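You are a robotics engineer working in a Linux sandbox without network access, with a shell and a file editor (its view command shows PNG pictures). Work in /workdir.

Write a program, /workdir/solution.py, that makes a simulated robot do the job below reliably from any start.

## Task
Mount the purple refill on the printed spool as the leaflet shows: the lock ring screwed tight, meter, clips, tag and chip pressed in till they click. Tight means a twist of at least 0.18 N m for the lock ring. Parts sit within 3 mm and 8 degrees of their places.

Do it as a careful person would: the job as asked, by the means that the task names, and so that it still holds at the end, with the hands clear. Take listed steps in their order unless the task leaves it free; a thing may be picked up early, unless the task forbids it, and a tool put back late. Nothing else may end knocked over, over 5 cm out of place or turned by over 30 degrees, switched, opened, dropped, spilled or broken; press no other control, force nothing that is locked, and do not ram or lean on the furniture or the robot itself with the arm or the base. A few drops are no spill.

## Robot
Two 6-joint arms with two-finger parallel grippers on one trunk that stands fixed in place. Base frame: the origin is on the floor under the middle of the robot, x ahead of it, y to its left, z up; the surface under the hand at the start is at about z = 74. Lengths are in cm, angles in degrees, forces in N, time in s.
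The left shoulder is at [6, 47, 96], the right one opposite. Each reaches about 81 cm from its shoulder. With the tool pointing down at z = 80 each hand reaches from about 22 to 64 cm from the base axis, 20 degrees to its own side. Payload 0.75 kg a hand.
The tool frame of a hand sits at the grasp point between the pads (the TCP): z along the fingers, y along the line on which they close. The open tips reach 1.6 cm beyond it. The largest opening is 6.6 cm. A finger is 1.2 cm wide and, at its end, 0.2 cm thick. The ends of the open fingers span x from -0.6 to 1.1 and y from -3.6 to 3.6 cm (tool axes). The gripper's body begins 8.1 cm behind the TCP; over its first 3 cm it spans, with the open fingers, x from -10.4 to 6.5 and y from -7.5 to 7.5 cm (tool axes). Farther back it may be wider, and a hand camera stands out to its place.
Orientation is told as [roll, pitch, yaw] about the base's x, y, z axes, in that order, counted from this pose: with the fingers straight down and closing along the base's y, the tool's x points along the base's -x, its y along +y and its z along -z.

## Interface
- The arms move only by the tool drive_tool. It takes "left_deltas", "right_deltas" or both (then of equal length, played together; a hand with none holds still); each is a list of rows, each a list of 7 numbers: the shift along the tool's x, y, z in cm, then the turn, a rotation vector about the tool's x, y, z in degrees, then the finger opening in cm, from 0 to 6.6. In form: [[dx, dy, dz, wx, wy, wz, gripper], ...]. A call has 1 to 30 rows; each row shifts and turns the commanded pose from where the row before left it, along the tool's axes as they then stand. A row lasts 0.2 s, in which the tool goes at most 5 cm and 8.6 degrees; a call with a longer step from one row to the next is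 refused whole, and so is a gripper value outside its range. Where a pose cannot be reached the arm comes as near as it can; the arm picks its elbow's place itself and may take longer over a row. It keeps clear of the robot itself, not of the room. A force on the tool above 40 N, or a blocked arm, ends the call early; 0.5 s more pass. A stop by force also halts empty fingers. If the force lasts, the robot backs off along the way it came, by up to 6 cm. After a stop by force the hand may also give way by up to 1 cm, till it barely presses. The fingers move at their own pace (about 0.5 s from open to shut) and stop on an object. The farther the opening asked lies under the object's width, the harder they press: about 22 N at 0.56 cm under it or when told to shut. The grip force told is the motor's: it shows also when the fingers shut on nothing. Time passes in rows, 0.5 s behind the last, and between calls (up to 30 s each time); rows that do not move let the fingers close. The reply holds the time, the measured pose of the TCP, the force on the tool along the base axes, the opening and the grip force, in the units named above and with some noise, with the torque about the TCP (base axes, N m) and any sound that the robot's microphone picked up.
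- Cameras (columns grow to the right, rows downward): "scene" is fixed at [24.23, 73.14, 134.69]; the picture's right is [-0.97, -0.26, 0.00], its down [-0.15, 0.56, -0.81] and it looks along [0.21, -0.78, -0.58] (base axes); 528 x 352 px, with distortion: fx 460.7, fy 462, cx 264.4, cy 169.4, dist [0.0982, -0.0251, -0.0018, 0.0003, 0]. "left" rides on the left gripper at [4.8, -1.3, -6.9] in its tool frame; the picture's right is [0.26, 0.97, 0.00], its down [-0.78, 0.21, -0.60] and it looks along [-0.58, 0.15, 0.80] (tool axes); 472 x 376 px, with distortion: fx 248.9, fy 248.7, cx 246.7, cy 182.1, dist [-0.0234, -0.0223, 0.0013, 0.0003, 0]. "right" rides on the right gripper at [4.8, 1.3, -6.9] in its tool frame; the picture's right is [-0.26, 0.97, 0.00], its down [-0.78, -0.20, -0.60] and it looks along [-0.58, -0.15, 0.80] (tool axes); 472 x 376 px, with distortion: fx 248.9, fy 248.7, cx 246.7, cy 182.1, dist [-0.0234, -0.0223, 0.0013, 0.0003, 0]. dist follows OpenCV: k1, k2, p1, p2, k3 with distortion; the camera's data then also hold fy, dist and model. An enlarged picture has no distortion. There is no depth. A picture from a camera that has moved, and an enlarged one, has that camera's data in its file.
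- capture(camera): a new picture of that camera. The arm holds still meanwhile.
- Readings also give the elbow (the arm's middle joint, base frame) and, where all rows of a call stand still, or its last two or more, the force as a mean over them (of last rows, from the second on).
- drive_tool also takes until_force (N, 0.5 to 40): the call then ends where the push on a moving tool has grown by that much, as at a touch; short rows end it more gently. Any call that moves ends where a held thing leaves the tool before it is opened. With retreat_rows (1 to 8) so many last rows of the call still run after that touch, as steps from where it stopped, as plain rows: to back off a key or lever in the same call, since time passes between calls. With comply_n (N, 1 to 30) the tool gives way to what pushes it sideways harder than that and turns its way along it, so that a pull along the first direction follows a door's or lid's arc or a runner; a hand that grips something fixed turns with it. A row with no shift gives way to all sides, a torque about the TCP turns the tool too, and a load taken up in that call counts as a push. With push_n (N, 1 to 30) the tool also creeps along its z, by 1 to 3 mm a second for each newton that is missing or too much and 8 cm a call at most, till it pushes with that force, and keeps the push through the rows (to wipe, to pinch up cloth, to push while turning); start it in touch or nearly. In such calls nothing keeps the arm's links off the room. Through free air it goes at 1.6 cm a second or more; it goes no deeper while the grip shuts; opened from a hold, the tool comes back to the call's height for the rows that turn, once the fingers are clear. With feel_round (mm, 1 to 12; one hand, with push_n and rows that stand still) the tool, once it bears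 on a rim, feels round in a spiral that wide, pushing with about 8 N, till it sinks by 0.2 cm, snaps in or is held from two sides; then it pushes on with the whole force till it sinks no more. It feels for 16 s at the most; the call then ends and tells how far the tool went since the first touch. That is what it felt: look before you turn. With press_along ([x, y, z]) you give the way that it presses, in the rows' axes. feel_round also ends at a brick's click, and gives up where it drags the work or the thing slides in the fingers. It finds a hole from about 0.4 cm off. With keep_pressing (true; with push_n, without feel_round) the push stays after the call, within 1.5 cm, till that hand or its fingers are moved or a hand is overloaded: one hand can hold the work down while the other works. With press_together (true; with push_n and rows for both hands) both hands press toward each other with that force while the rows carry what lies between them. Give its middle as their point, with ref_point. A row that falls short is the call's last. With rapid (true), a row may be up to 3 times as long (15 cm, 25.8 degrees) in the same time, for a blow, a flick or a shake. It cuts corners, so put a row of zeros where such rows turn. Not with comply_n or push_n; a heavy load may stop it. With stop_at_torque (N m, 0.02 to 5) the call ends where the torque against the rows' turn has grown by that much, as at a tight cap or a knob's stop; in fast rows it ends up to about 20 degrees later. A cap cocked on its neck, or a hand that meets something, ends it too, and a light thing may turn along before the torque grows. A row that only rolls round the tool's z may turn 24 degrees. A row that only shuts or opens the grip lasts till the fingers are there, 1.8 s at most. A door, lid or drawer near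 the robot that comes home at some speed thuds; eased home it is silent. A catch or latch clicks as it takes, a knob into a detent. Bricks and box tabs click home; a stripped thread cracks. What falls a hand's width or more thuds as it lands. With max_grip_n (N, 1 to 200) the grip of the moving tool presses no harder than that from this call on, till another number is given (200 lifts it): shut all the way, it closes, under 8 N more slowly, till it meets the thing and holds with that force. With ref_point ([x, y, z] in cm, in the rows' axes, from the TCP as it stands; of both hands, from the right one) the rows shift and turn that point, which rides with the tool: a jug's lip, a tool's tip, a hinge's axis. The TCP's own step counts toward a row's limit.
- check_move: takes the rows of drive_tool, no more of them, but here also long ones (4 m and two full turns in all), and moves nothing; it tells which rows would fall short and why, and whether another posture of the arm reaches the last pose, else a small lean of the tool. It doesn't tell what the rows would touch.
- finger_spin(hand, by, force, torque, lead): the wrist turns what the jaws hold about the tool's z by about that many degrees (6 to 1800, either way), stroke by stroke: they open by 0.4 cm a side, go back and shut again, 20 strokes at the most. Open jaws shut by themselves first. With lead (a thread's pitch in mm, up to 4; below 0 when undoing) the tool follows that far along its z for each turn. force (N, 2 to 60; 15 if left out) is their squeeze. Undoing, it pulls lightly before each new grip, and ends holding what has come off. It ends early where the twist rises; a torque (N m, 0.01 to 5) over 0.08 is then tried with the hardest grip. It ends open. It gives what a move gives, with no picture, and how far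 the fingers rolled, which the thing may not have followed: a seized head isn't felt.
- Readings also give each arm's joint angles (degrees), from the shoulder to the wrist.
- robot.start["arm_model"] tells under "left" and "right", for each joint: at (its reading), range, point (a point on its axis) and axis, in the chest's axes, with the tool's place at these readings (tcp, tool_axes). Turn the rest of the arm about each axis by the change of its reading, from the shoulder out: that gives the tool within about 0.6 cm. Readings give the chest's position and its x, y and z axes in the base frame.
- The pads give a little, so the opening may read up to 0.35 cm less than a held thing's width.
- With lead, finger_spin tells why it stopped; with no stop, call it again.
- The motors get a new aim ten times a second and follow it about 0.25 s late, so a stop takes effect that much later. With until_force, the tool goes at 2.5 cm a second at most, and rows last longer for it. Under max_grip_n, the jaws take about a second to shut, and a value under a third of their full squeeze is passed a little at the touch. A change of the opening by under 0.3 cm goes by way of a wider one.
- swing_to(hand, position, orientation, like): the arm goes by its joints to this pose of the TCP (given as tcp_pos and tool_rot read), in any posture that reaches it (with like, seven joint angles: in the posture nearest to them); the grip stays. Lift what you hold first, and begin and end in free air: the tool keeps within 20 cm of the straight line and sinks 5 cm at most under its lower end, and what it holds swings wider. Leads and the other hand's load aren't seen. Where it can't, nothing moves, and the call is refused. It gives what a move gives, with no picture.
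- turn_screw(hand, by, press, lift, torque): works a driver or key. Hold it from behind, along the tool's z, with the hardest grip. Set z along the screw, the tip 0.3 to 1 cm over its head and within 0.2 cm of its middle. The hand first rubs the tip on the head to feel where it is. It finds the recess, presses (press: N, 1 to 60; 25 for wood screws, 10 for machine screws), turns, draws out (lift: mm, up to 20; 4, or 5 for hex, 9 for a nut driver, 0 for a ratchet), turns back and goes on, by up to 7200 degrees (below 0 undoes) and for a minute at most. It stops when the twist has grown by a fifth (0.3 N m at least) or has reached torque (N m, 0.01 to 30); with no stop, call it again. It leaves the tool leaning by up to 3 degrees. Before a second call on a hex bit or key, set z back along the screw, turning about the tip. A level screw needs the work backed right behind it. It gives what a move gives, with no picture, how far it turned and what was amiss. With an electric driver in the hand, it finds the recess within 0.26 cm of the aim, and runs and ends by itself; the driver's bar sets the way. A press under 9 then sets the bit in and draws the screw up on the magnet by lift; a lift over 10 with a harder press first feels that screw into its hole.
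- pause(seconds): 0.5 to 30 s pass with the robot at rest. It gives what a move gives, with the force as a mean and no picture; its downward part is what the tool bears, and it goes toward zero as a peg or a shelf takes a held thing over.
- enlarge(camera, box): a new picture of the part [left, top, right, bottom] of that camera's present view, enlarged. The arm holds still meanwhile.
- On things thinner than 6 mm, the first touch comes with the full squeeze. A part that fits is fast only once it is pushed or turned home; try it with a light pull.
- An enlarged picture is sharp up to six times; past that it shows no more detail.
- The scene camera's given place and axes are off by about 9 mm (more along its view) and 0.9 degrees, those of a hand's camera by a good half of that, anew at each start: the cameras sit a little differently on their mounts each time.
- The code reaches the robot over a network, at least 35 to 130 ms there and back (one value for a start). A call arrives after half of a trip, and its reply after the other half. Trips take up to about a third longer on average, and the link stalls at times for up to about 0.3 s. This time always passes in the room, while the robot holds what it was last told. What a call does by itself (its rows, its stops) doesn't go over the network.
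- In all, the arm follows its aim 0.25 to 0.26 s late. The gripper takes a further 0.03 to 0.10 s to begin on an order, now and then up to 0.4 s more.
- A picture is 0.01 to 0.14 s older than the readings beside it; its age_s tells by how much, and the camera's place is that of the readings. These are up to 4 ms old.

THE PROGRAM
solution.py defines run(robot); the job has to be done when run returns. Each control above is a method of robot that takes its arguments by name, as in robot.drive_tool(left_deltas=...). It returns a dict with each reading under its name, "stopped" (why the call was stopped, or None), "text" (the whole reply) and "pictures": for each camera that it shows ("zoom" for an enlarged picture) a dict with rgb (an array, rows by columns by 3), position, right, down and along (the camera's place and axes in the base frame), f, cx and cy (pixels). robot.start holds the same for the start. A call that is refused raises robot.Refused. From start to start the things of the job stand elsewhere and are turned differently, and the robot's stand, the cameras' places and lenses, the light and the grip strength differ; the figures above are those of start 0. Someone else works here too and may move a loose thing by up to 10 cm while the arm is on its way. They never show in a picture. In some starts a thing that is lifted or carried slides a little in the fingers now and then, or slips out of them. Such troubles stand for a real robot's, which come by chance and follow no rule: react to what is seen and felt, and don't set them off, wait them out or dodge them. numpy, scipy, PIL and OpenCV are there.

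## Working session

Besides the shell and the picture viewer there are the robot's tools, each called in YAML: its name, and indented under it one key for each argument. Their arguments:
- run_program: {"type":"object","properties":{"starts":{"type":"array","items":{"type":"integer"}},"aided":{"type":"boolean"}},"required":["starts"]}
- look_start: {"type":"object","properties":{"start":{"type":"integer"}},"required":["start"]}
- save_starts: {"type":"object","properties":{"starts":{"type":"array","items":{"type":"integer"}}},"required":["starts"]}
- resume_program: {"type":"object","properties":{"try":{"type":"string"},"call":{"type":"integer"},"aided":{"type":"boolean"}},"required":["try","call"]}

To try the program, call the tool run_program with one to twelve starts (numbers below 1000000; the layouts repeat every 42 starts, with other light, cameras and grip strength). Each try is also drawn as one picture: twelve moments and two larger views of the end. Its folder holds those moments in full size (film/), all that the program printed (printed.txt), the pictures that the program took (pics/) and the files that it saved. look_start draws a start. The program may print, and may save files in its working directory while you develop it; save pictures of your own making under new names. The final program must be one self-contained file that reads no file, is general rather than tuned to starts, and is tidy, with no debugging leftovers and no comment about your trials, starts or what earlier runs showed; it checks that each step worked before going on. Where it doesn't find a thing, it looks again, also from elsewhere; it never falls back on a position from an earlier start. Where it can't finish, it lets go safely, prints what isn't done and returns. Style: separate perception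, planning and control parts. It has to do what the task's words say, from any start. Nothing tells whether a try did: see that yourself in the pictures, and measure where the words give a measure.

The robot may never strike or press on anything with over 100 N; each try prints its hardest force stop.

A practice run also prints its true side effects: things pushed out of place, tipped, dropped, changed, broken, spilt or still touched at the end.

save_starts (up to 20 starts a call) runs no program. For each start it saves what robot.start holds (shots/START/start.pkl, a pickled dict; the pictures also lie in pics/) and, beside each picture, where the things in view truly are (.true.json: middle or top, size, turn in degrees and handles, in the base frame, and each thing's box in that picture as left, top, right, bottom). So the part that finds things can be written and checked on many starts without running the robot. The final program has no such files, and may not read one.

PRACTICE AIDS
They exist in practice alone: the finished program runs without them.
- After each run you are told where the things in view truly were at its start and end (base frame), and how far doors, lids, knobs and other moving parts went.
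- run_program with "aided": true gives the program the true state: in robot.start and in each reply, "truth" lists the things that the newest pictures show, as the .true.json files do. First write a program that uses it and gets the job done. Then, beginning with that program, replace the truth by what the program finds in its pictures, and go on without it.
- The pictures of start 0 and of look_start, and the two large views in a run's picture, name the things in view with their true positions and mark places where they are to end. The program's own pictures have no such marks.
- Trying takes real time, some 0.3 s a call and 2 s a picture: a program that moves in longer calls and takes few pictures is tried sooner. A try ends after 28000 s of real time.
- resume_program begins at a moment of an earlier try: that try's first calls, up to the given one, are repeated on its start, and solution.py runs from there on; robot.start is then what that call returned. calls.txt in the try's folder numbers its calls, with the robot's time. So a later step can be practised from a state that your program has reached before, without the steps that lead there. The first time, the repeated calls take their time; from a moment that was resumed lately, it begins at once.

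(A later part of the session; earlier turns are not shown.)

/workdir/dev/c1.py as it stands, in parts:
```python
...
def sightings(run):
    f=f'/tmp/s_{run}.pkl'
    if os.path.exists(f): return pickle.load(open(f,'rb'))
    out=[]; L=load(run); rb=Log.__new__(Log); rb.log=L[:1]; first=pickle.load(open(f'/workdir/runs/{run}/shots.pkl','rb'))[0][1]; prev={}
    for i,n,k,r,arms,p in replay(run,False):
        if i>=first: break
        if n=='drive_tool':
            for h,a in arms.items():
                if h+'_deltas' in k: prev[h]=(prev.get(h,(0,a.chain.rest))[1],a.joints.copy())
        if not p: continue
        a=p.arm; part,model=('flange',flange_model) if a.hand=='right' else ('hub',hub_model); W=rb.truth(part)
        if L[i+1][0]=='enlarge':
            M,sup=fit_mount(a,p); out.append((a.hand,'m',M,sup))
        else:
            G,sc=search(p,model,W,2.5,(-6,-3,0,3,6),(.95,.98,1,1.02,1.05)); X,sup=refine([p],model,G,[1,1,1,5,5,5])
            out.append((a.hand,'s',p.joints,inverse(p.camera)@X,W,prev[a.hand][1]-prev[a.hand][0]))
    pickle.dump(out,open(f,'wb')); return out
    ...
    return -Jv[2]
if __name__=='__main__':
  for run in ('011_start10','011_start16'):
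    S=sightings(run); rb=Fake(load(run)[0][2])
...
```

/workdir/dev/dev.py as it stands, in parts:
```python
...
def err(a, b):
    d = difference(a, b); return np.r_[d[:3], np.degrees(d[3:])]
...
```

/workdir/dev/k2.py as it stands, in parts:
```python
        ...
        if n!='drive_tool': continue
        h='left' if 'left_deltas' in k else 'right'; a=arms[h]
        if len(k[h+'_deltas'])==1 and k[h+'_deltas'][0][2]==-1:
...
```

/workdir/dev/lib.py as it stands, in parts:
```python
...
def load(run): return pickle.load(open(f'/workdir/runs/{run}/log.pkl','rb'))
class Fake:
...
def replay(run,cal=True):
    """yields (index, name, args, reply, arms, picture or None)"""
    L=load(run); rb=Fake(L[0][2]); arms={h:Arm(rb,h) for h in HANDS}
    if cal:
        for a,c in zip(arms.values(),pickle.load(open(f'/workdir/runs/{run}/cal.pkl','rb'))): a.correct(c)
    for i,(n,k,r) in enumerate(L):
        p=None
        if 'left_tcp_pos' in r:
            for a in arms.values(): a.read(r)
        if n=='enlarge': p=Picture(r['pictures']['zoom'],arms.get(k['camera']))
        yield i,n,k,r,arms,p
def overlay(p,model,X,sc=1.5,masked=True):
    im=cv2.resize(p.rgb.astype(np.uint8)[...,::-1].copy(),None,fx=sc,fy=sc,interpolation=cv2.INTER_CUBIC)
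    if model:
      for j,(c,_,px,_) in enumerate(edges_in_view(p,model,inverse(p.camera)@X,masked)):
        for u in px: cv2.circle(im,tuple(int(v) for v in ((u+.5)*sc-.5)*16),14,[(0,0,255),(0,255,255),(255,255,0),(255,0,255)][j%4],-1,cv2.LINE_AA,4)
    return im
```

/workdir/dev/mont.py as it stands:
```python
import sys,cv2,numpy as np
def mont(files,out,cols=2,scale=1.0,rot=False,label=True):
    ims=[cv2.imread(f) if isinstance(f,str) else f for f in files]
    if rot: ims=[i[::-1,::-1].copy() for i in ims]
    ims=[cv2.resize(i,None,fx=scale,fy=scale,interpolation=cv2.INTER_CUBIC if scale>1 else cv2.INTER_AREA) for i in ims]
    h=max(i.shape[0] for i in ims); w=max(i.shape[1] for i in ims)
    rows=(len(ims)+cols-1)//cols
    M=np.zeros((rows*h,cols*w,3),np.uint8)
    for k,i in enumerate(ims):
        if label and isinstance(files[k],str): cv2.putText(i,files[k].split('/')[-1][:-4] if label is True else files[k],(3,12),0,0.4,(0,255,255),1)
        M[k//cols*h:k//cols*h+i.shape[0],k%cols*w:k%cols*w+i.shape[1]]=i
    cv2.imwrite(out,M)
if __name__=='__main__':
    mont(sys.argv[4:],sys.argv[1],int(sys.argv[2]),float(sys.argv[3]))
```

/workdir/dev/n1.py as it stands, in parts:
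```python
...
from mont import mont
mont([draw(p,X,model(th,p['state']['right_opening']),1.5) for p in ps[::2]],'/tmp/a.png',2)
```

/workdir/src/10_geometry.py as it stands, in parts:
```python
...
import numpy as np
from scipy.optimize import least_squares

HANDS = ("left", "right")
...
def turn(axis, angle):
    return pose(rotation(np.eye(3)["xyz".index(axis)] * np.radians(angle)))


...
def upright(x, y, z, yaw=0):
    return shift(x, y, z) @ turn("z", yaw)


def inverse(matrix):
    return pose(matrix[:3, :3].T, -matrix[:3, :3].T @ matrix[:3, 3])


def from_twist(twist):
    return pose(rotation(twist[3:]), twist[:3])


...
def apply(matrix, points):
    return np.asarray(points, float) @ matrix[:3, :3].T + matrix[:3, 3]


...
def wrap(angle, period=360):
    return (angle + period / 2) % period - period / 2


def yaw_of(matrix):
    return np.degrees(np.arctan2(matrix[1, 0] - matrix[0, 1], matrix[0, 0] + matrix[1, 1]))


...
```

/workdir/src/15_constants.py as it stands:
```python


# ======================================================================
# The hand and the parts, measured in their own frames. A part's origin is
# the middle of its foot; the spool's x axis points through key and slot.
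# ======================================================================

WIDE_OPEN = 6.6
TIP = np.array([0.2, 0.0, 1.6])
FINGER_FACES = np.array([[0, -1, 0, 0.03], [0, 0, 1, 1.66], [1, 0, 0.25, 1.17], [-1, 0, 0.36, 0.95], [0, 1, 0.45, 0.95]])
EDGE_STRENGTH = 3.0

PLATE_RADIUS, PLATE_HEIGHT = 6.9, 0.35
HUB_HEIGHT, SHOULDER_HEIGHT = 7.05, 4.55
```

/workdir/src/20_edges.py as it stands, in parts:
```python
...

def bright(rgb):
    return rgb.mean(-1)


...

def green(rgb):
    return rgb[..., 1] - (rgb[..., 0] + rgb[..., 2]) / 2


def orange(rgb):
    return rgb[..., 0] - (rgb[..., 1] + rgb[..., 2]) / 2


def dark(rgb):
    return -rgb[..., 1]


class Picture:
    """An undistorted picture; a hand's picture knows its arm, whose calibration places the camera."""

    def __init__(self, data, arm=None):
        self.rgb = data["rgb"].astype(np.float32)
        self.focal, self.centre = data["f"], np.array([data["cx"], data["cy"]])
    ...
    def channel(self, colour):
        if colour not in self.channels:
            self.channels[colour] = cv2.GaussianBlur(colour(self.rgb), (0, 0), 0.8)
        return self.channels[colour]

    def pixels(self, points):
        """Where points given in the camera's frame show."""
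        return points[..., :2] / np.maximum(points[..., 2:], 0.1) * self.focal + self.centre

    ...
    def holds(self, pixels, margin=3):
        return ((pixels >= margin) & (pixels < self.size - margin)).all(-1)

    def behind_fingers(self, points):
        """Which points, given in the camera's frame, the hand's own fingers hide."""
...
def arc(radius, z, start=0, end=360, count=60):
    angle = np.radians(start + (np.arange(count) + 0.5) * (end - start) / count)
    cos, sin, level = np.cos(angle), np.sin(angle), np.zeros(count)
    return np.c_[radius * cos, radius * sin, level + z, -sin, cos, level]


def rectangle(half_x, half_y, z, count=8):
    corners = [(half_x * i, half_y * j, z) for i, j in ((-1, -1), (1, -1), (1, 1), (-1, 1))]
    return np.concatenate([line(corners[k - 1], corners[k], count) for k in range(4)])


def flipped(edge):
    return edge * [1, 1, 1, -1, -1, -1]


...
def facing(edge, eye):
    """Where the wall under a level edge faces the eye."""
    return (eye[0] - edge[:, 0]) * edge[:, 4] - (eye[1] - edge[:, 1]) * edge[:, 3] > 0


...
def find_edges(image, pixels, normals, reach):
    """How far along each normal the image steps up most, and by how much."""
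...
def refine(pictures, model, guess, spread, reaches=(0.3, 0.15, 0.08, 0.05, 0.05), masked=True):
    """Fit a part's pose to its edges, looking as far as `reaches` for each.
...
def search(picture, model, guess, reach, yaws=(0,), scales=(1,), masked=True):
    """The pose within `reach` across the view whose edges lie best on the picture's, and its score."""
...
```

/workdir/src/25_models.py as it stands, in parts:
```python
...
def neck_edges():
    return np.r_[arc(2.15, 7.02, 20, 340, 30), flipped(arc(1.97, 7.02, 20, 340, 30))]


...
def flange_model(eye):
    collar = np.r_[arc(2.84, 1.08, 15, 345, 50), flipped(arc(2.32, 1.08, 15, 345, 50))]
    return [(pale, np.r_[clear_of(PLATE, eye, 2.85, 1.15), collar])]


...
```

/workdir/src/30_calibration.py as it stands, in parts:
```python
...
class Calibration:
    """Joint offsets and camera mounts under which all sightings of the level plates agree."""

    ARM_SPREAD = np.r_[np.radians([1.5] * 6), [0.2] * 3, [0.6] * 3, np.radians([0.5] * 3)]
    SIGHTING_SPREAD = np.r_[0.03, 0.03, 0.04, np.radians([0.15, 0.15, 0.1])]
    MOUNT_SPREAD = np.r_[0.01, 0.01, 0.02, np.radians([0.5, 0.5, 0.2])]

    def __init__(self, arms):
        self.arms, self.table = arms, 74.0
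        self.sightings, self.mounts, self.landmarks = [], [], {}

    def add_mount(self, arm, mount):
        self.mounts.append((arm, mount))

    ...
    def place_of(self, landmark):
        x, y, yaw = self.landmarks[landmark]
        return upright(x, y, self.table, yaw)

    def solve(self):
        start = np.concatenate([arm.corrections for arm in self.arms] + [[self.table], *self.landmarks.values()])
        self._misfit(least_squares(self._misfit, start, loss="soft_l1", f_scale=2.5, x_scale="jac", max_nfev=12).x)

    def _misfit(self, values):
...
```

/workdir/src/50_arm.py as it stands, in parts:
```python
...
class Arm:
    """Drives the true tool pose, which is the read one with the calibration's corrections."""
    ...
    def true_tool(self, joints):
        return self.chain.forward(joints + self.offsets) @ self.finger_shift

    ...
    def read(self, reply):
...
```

```bash
cd /workdir; python - <<'E'
import re
s=open('src/10_geometry.py').read().replace("from scipy.optimize import least_squares\n","")
open('src/10_geometry.py','w').write(s)
s=open('src/15_constants.py').read().replace("6.9, 0.35","6.97, 0.35").replace("7.05, 4.55","7.1, 4.6")
open('src/15_constants.py','w').write(s)
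s=open('src/25_models.py').read()
for a,b in (("5.51","5.57"),("3.35","3.39"),("0.59","0.6"),("1.09","1.1"),("1.78","1.8"),("2.15, 7.02","2.17, 7.09"),("1.97, 7.02","1.99, 7.09"),("2.84, 1.08","2.87, 1.09"),("2.32, 1.08","2.345, 1.09"),("[3.4,","[3.45,")): s=s.replace(a,b)
open('src/25_models.py','w').write(s)
s=open('src/20_edges.py').read()
a=s.index("def bright"); b=s.index("def dark")
s=s[:a]+'''def green(rgb):
    return rgb[..., 1] - (rgb[..., 0] + rgb[..., 2]) / 2


def not_green(rgb):
    return -green(rgb)


def warm(rgb):
    return rgb[..., 0] - rgb[..., 2]


def violet(rgb):
    return rgb[..., 2] - rgb[..., 1]


'''+s[b:]
open('src/20_edges.py','w').write(s)
s=open('src/30_calibration.py').read()
s=s.replace("np.radians([1.5] * 6), [0.2] * 3","np.radians([1, 1, 1, 2.5, 2.5, 2.5]), [0.08] * 3").replace("np.r_[0.03, 0.03, 0.04, np.radians([0.15, 0.15, 0.1])]","np.r_[0.04, 0.04, 0.04, np.radians([0.2, 0.2, 0.12])]")
s=s.replace("""        start = np.concatenate([arm.corrections for arm in self.arms] + [[self.table], *self.landmarks.values()])
        self._misfit(least_squares(self._misfit, start, loss="soft_l1", f_scale=2.5, x_scale="jac", max_nfev=12).x)
""","""        values = np.concatenate([arm.corrections for arm in self.arms] + [[self.table], *self.landmarks.values()])
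        for tolerance in (np.inf, np.inf, 6, 4, 3):
            misfit = self._misfit(values)
            slopes = np.transpose([self._misfit(values + 1e-4 * unit) - misfit for unit in np.eye(len(values))]) / 1e-4
            weights = 1 / np.sqrt(1 + (misfit / tolerance) ** 2)
            values = values - np.linalg.lstsq(slopes * weights[:, None], misfit * weights, rcond=None)[0]
        self._misfit(values)
""")
open('src/30_calibration.py','w').write(s)
E
cd dev; rm /tmp/s_011*; cat > c3.py <<'E'
from c1 import *
for run in ('011_start10','011_start16'):
    S=sightings(run); rb=Fake(load(run)[0][2]); arms={h:Arm(rb,h) for h in HANDS}; cal=Calibration(list(arms.values()))
    for s in S:
        a=arms[s[0]]
        if s[1]=='m':
            if s[3]>.8: cal.add_mount(a,s[2])
        else: cal.sightings.append((a,s[2],s[0],s[3])); cal.landmarks[s[0]]=np.r_[s[4][:2,3],yaw_of(s[4])]; W={**globals().get('W',{}),s[0]:s[4]}
    t=time.time(); cal.solve(); print('t',time.time()-t,cal.table,[err(cal.place_of(k),W[k]) for k in W])
    print('resid', np.array([err(a.true_tool(q) @ a.mount @ X, cal.place_of(l)) for a, q, l, X in cal.sightings]).std(0).round(3).tolist())
    pickle.dump([a.corrections for a in arms.values()],open(f'/workdir/runs/{run}/cal.pkl','wb'))
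    for i,n,k,r,ar,p in replay(run):
        if n=='drive_tool' and 'push_n' in k: h='left' if 'left_deltas' in k else 'right'; print('  touch',h,apply(ar[h].tool,TIP))
E
python c3.py
```

```text
t 0.6658353805541992 73.97093450899895 [array([-0.83,  0.68, -0.03,  0.  ,  0.  ,  0.65]), array([-0.02, -0.48, -0.03,  0.  ,  0.  , -0.52])]
resid [0.021, 0.03, 0.019, 0.073, 0.218, 0.071]
  touch left [31.45  1.64 73.82]
  touch right [34.18 -3.81 74.08]
t 0.7603979110717773 74.0883790588224 [array([-0.01,  0.64,  0.09,  0.  ,  0.  ,  0.22]), array([0.88, 0.81, 0.09, 0.  , 0.  , 1.37])]
resid [0.046, 0.058, 0.023, 0.15, 0.175, 0.106]
  touch left [36.23  3.17 73.95]
  touch right [29.36 -5.   73.85]
```

```bash
cd /workdir/dev; cat > s1.py <<'E'
from lib import *
def lobed(r,a,z,ph=0,count=96):
    t=np.radians((np.arange(count)+.5)*360/count); rr=r+a*np.cos(12*t); dr=-12*a*np.sin(12*t)
    T=np.c_[dr*np.cos(t)-rr*np.sin(t),dr*np.sin(t)+rr*np.cos(t),0*t]; T/=np.linalg.norm(T,axis=1)[:,None]
    return np.c_[rr*np.cos(t),rr*np.sin(t),z+0*t,T]
def box(c,hx,hy,h,eye,foot=0):
    top=rectangle(hx,hy,h); f=facing(top,eye); bot=top[f].copy(); bot[:,2]=foot
    return [(c,top),(c,bot)]
M={
'coil':(dict(ro=5.7,rc=2.85,ri=2.65,h=4.2),lambda t:lambda e:[(violet,arc(t['ro'],t['h'],count=90)),(warm,arc(t['rc'],t['h'])),(warm,flipped(arc(t['ri'],t['h'])))]),
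'ring':(dict(r=2.87,a=.1,ri=2.38,h=1.2),lambda t:lambda e:[(warm,lobed(t['r'],t['a'],t['h'])),(warm,flipped(arc(t['ri'],t['h'])))]),
'pod':(dict(r=1.85,h=5.6,rb=1.8),lambda t:lambda e:[(pale,arc(t['r'],t['h'])[~facing(arc(1.8,0),e)]),(pale,arc(t['r']-.0,t['h'])[facing(arc(1.8,0),e)]),(not_green,arc(t['rb'],.0)[facing(arc(1.8,0),e)])]),
'meter':(dict(r=2.25,hx=1.25,hy=.62,h=1.7,hr=1.6),lambda t:lambda e:[(pale,rectangle(t['hx'],t['hy'],t['h'],12)),(not_green,arc(t['r'],t['hr'])[~facing(arc(2.25,0),e)])]),
'clip':(dict(hx=.6,hy=1.,h=1.3,bx=.6,by=1.),lambda t:lambda e:[(green,rectangle(t['hx'],t['hy'],t['h'])),(green,rectangle(t['bx'],t['by'],0)[facing(rectangle(.6,1,0),e)])]),
'tag':(dict(hx=1.3,hy=.7,h=1.2,bx=1.3,by=.7),lambda t:lambda e:[(pale,rectangle(t['hx'],t['hy'],t['h'])),(not_green,rectangle(t['bx'],t['by'],0)[facing(rectangle(1.3,.7,0),e)])]),
'chip':(dict(hx=.7,hy=.7,h=1.2,bx=.7,by=.7),lambda t:lambda e:[(violet,rectangle(t['hx'],t['hy'],t['h'])),(violet,rectangle(t['bx'],t['by'],0)[facing(rectangle(.7,.7,0),e)])]),
}
def data():
    out={}
    for run,tz in (('011_start10',73.97),('011_start16',74.09)):
        P={i:p for i,n,k,r,a,p in replay(run) if p}
        for part,i,W in pickle.load(open(f'/workdir/runs/{run}/shots.pkl','rb')): out.setdefault(part,{}).setdefault(run,[]).append((P[i],W))
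    return out
def shapefit(part,groups):
    th,mod=M[part]; th=dict(th); names=list(th); views=[]; base=[]
    for gi,g in enumerate(groups):
        Xs=[]
        for p,W in g:
            G,sc=search(p,mod(th),W,2.0,np.arange(-15,16,3) if part=='ring' else (-4,0,4),(1,)); X,sup=refine([p],mod(th),G,[.3,.3,.1,.3,.3,4]); Xs.append(X); views.append([gi,p,X])
        base.append(upright(*Xs[0][:3,3],yaw_of(Xs[0])))
    for reach in (.08,.05,.04,.03):
        obs=[]
        for gi,p,X in views:
            seen=inverse(p.camera)@X; eye=inverse(seen)[:3,3]; o=[]
            for c,e in mod(th)(eye):
                pts=apply(seen,e[:,:3]); px=p.pixels(pts); al=p.pixels(pts+.01*e[:,3:]@seen[:3,:3].T)-px; n=np.c_[al[:,1],-al[:,0]]/np.linalg.norm(al,axis=1)[:,None]
                if not len(e): o.append((px,n,np.zeros(0,bool))); continue
                m,s=find_edges(p.channel(c),px,n,max(2,reach*p.focal/pts[:,2].mean())); o.append((px+m[:,None]*n,n,(s>3)&p.holds(px)&~p.behind_fingers(pts)))
            obs.append((eye,o,inverse(p.camera)))
        def res(v,raw=False):
            t=dict(zip(names,v)); v2=v[len(names):]; out=[]; pri=[]
            for k,((gi,p,X),(eye,o,ci)) in enumerate(zip(views,obs)):
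                Y=X@from_twist(v2[6*k:6*k+6]); b=v2[6*len(views)+4*gi:][:4]
                for (c,e),(u,n,ok) in zip(mod(t)(eye),o): out.append(((p.pixels(apply(ci@Y,e[:,:3]))-u)*n).sum(1)[ok])
                pri.append(err(Y,base[gi]@upright(*b))/[.04,.04,.04,.2,.2,.3])
            if raw: return np.concatenate(out),np.array(pri)*[.04,.04,.04,.2,.2,.3]
            zs=[(base[g][2,3]+v2[6*len(views)+4*g+2]-74.03)/.15 for g in range(len(groups))]
            r=np.concatenate(out); return np.r_[r/np.sqrt(1+np.abs(r)/.5),np.ravel(pri),zs,(v[:len(names)]-[M[part][0][k] for k in names])/.2]
        v=np.r_[[th[k] for k in names],np.zeros(6*len(views)+4*len(groups))]
        for it in range(3):
            r=res(v); J=np.array([(res(v+e*1e-4)-r)/1e-4 for e in np.eye(len(v))]).T; v=v-np.linalg.lstsq(J,r,rcond=None)[0]
        r,pri=res(v,True); th=dict(zip(names,v)); v2=v[len(names):]
        for k,w in enumerate(views): w[2]=w[2]@from_twist(v2[6*k:6*k+6])
        base=[b@upright(*v2[6*len(views)+4*g:][:4]) for g,b in enumerate(base)]
    print(part,{k:round(float(x),3) for k,x in th.items()},'med px %.2f'%np.median(abs(r)),'view sd',pri.std(0),[ (round(b[2,3],2),round(wrap(yaw_of(b)-yaw_of(g[0][1])),1)) for b,g in zip(base,groups)])
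    return [overlay(p,mod(th),X,1) for _,p,X in views]
if __name__=='__main__':
    D=data(); ims=[]
    for part in sys.argv[1:] or M: o=shapefit(part,list(D[part].values())); ims+=[o[0],o[-1]]
    mont(ims,'/tmp/a.png',4,.9)
E
time python s1.py
```

```text
coil {'ro': 5.705, 'rc': 2.458, 'ri': 2.35, 'h': 4.406} med px 203.95 view sd [ 0.01  0.01  0.   31.67 52.55 75.23] [(np.float64(73.92), np.float64(16.4)), (np.float64(74.03), np.float64(-101.4))]
ring {'r': 2.881, 'a': 0.082, 'ri': 2.325, 'h': 1.218} med px 0.12 view sd [0.02 0.01 0.02 0.01 0.02 0.02] [(np.float64(73.89), np.float64(15.0)), (np.float64(74.18), np.float64(4.3))]
pod {'r': 1.351, 'h': 5.231, 'rb': 1.8} med px 60.20 view sd [ 0.01  0.    0.   11.92  9.43 96.79] [(np.float64(73.9), np.float64(26.5)), (np.float64(73.98), np.float64(-55.3))]
meter {'r': 2.214, 'hx': 1.287, 'hy': 0.694, 'h': 1.774, 'hr': 1.676} med px 0.09 view sd [0.02 0.03 0.02 0.04 0.02 0.01] [(np.float64(74.08), np.float64(-0.7)), (np.float64(74.06), np.float64(1.0))]
clip {'hx': 0.595, 'hy': 0.989, 'h': 1.264, 'bx': 0.581, 'by': 0.995} med px 0.14 view sd [0.06 0.05 0.02 0.05 0.06 0.04] [(np.float64(74.2), np.float64(1.0)), (np.float64(73.92), np.float64(0.7))]
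tag {'hx': 1.296, 'hy': 0.7, 'h': 1.209, 'bx': 1.3, 'by': 0.7} med px 0.09 view sd [0.05 0.05 0.01 0.03 0.03 0.03] [(np.float64(74.09), np.float64(1.0)), (np.float64(73.97), np.float64(0.0))]
chip {'hx': 0.703, 'hy': 0.704, 'h': 1.125, 'bx': 0.699, 'by': 0.699} med px 0.12 view sd [0.05 0.04 0.02 0.05 0.04 0.02] [(np.float64(73.93), np.float64(-0.6)), (np.float64(73.99), np.float64(-0.0))]
real	0m14.734s
user	0m21.664s
sys	0m0.272s
```

View /tmp/a.png

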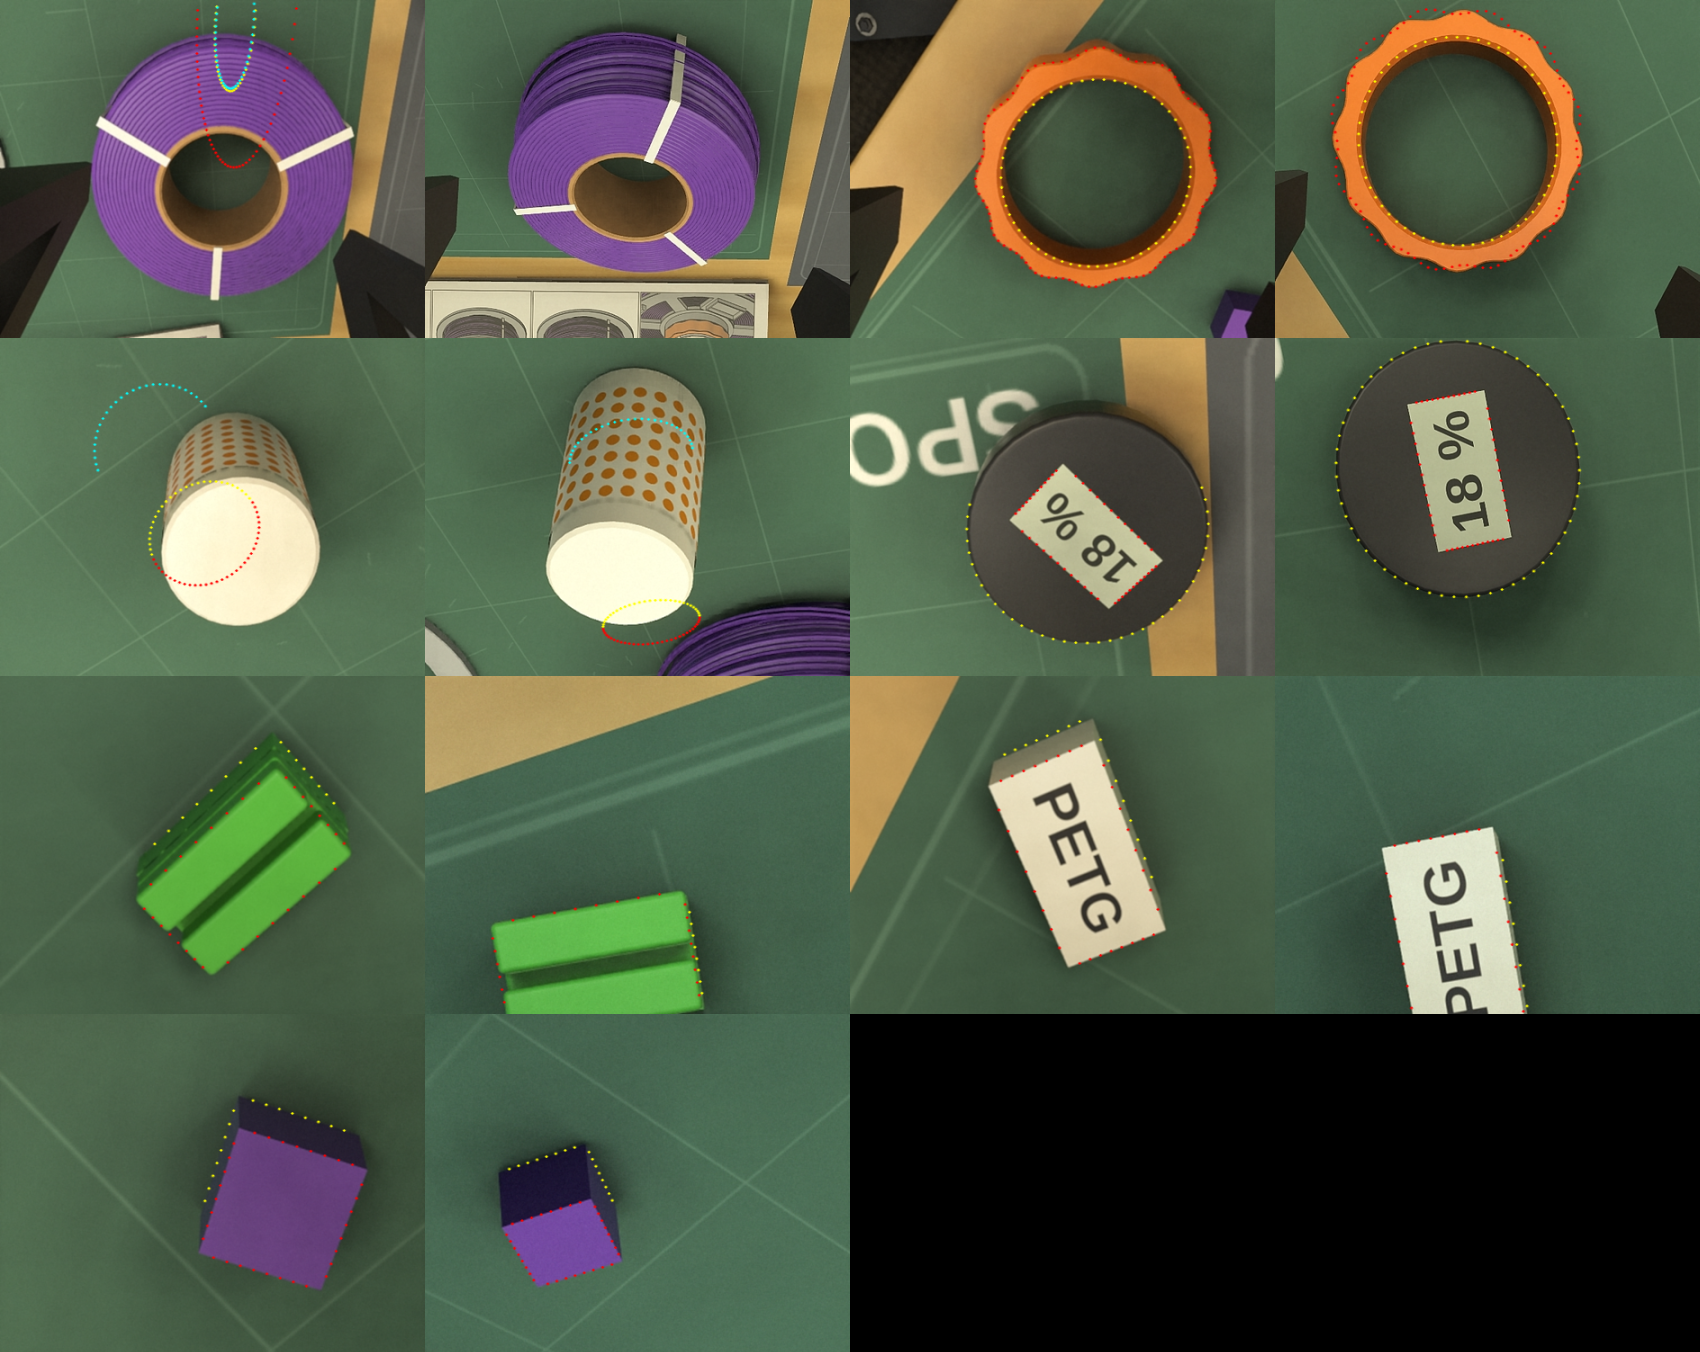

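```bash
cd /workdir/dev; python - <<'E'
s=open('s1.py').read()
s=s.replace("np.ravel(pri),zs,","np.ravel(pri),zs,v2[6*len(views)+3::4]/10,")
s=s.replace("X,sup=refine([p],mod(th),G,[.3,.3,.1,.3,.3,4]);","X,sup=max((refine([p],mod(th),G@turn('z',y),[.3,.3,.1,.3,.3,4]) for y in ((0,10,20) if part=='ring' else (0,))),key=lambda o:o[1]); X=X@turn('z',wrap(yaw_of(W)+15-yaw_of(X),30)*0+(yaw_of(W)+15-yaw_of(X))-wrap(yaw_of(W)+15-yaw_of(X),30)) if part=='ring' else X;")
s=s.replace("'pod':(dict(r=1.85,h=5.6,rb=1.8)","'pod':(dict(r=1.85,h=5.6,rb=1.8,h2=5.6)").replace("arc(t['r']-.0,t['h'])","arc(t['r']-.0,t['h2'])").replace("(not_green,arc(t['rb'],.0)","(pale,arc(t['rb'],.0)")
open('s1.py','w').write(s)
E
python s1.py coil ring pod
```

```text
coil {'ro': 5.784, 'rc': 2.989, 'ri': 2.681, 'h': 4.09} med px 0.14 view sd [0.03 0.03 0.01 0.05 0.09 0.  ] [(np.float64(73.99), np.float64(2.2)), (np.float64(74.0), np.float64(1.6))]
ring {'r': 2.879, 'a': 0.082, 'ri': 2.314, 'h': 1.155} med px 0.14 view sd [0.03 0.01 0.03 0.02 0.02 0.02] [(np.float64(73.96), np.float64(15.0)), (np.float64(74.08), np.float64(15.5))]
pod {'r': 1.846, 'h': 5.463, 'rb': 1.844, 'h2': 5.47} med px 0.11 view sd [0.04 0.03 0.02 0.08 0.08 0.  ] [(np.float64(74.05), np.float64(-3.1)), (np.float64(74.17), np.float64(4.8))]
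```

View /tmp/a.png

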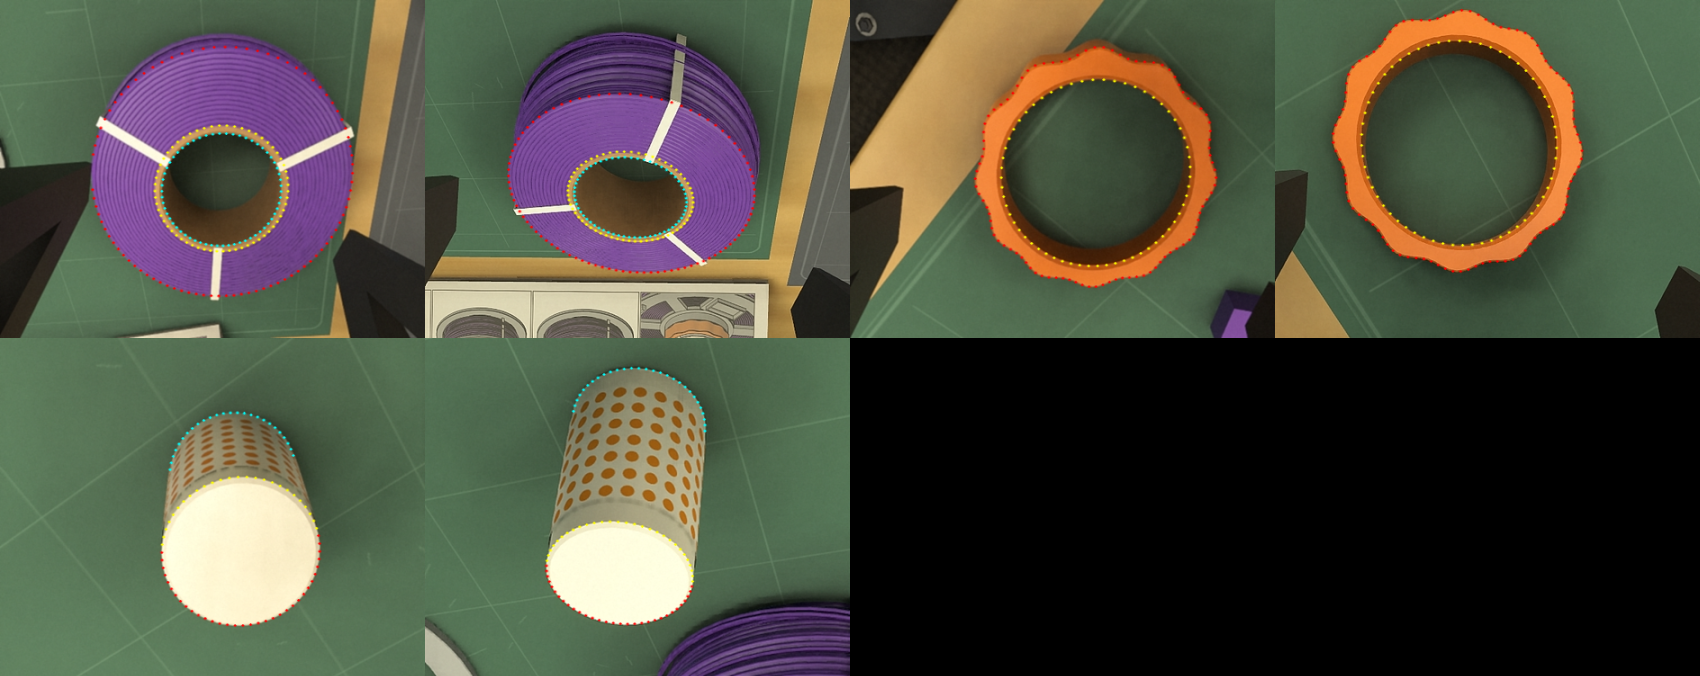

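```bash
cd /workdir; ls runs/002_start0/pics runs/003_start3/pics | grep -c png; python dev/mont.py /tmp/a.png 6 0.55 $(ls runs/003_start3/pics/*zoom.png runs/002_start0/pics/*zoom.png | head -24); ls runs/003_start3/pics/*zoom.png runs/002_start0/pics/*zoom.png | head -24 | tr '\n' ' ' | sed 's/runs\///g; s/pics\///g'
```

```text
21
002_start0/001_zoom.png 002_start0/002_zoom.png 002_start0/003_zoom.png 002_start0/004_zoom.png 002_start0/005_zoom.png 002_start0/006_zoom.png 003_start3/001_zoom.png 003_start3/002_zoom.png 003_start3/003_zoom.png 003_start3/004_zoom.png 003_start3/005_zoom.png 003_start3/006_zoom.png 003_start3/007_zoom.png 003_start3/008_zoom.png 003_start3/009_zoom.png 
```

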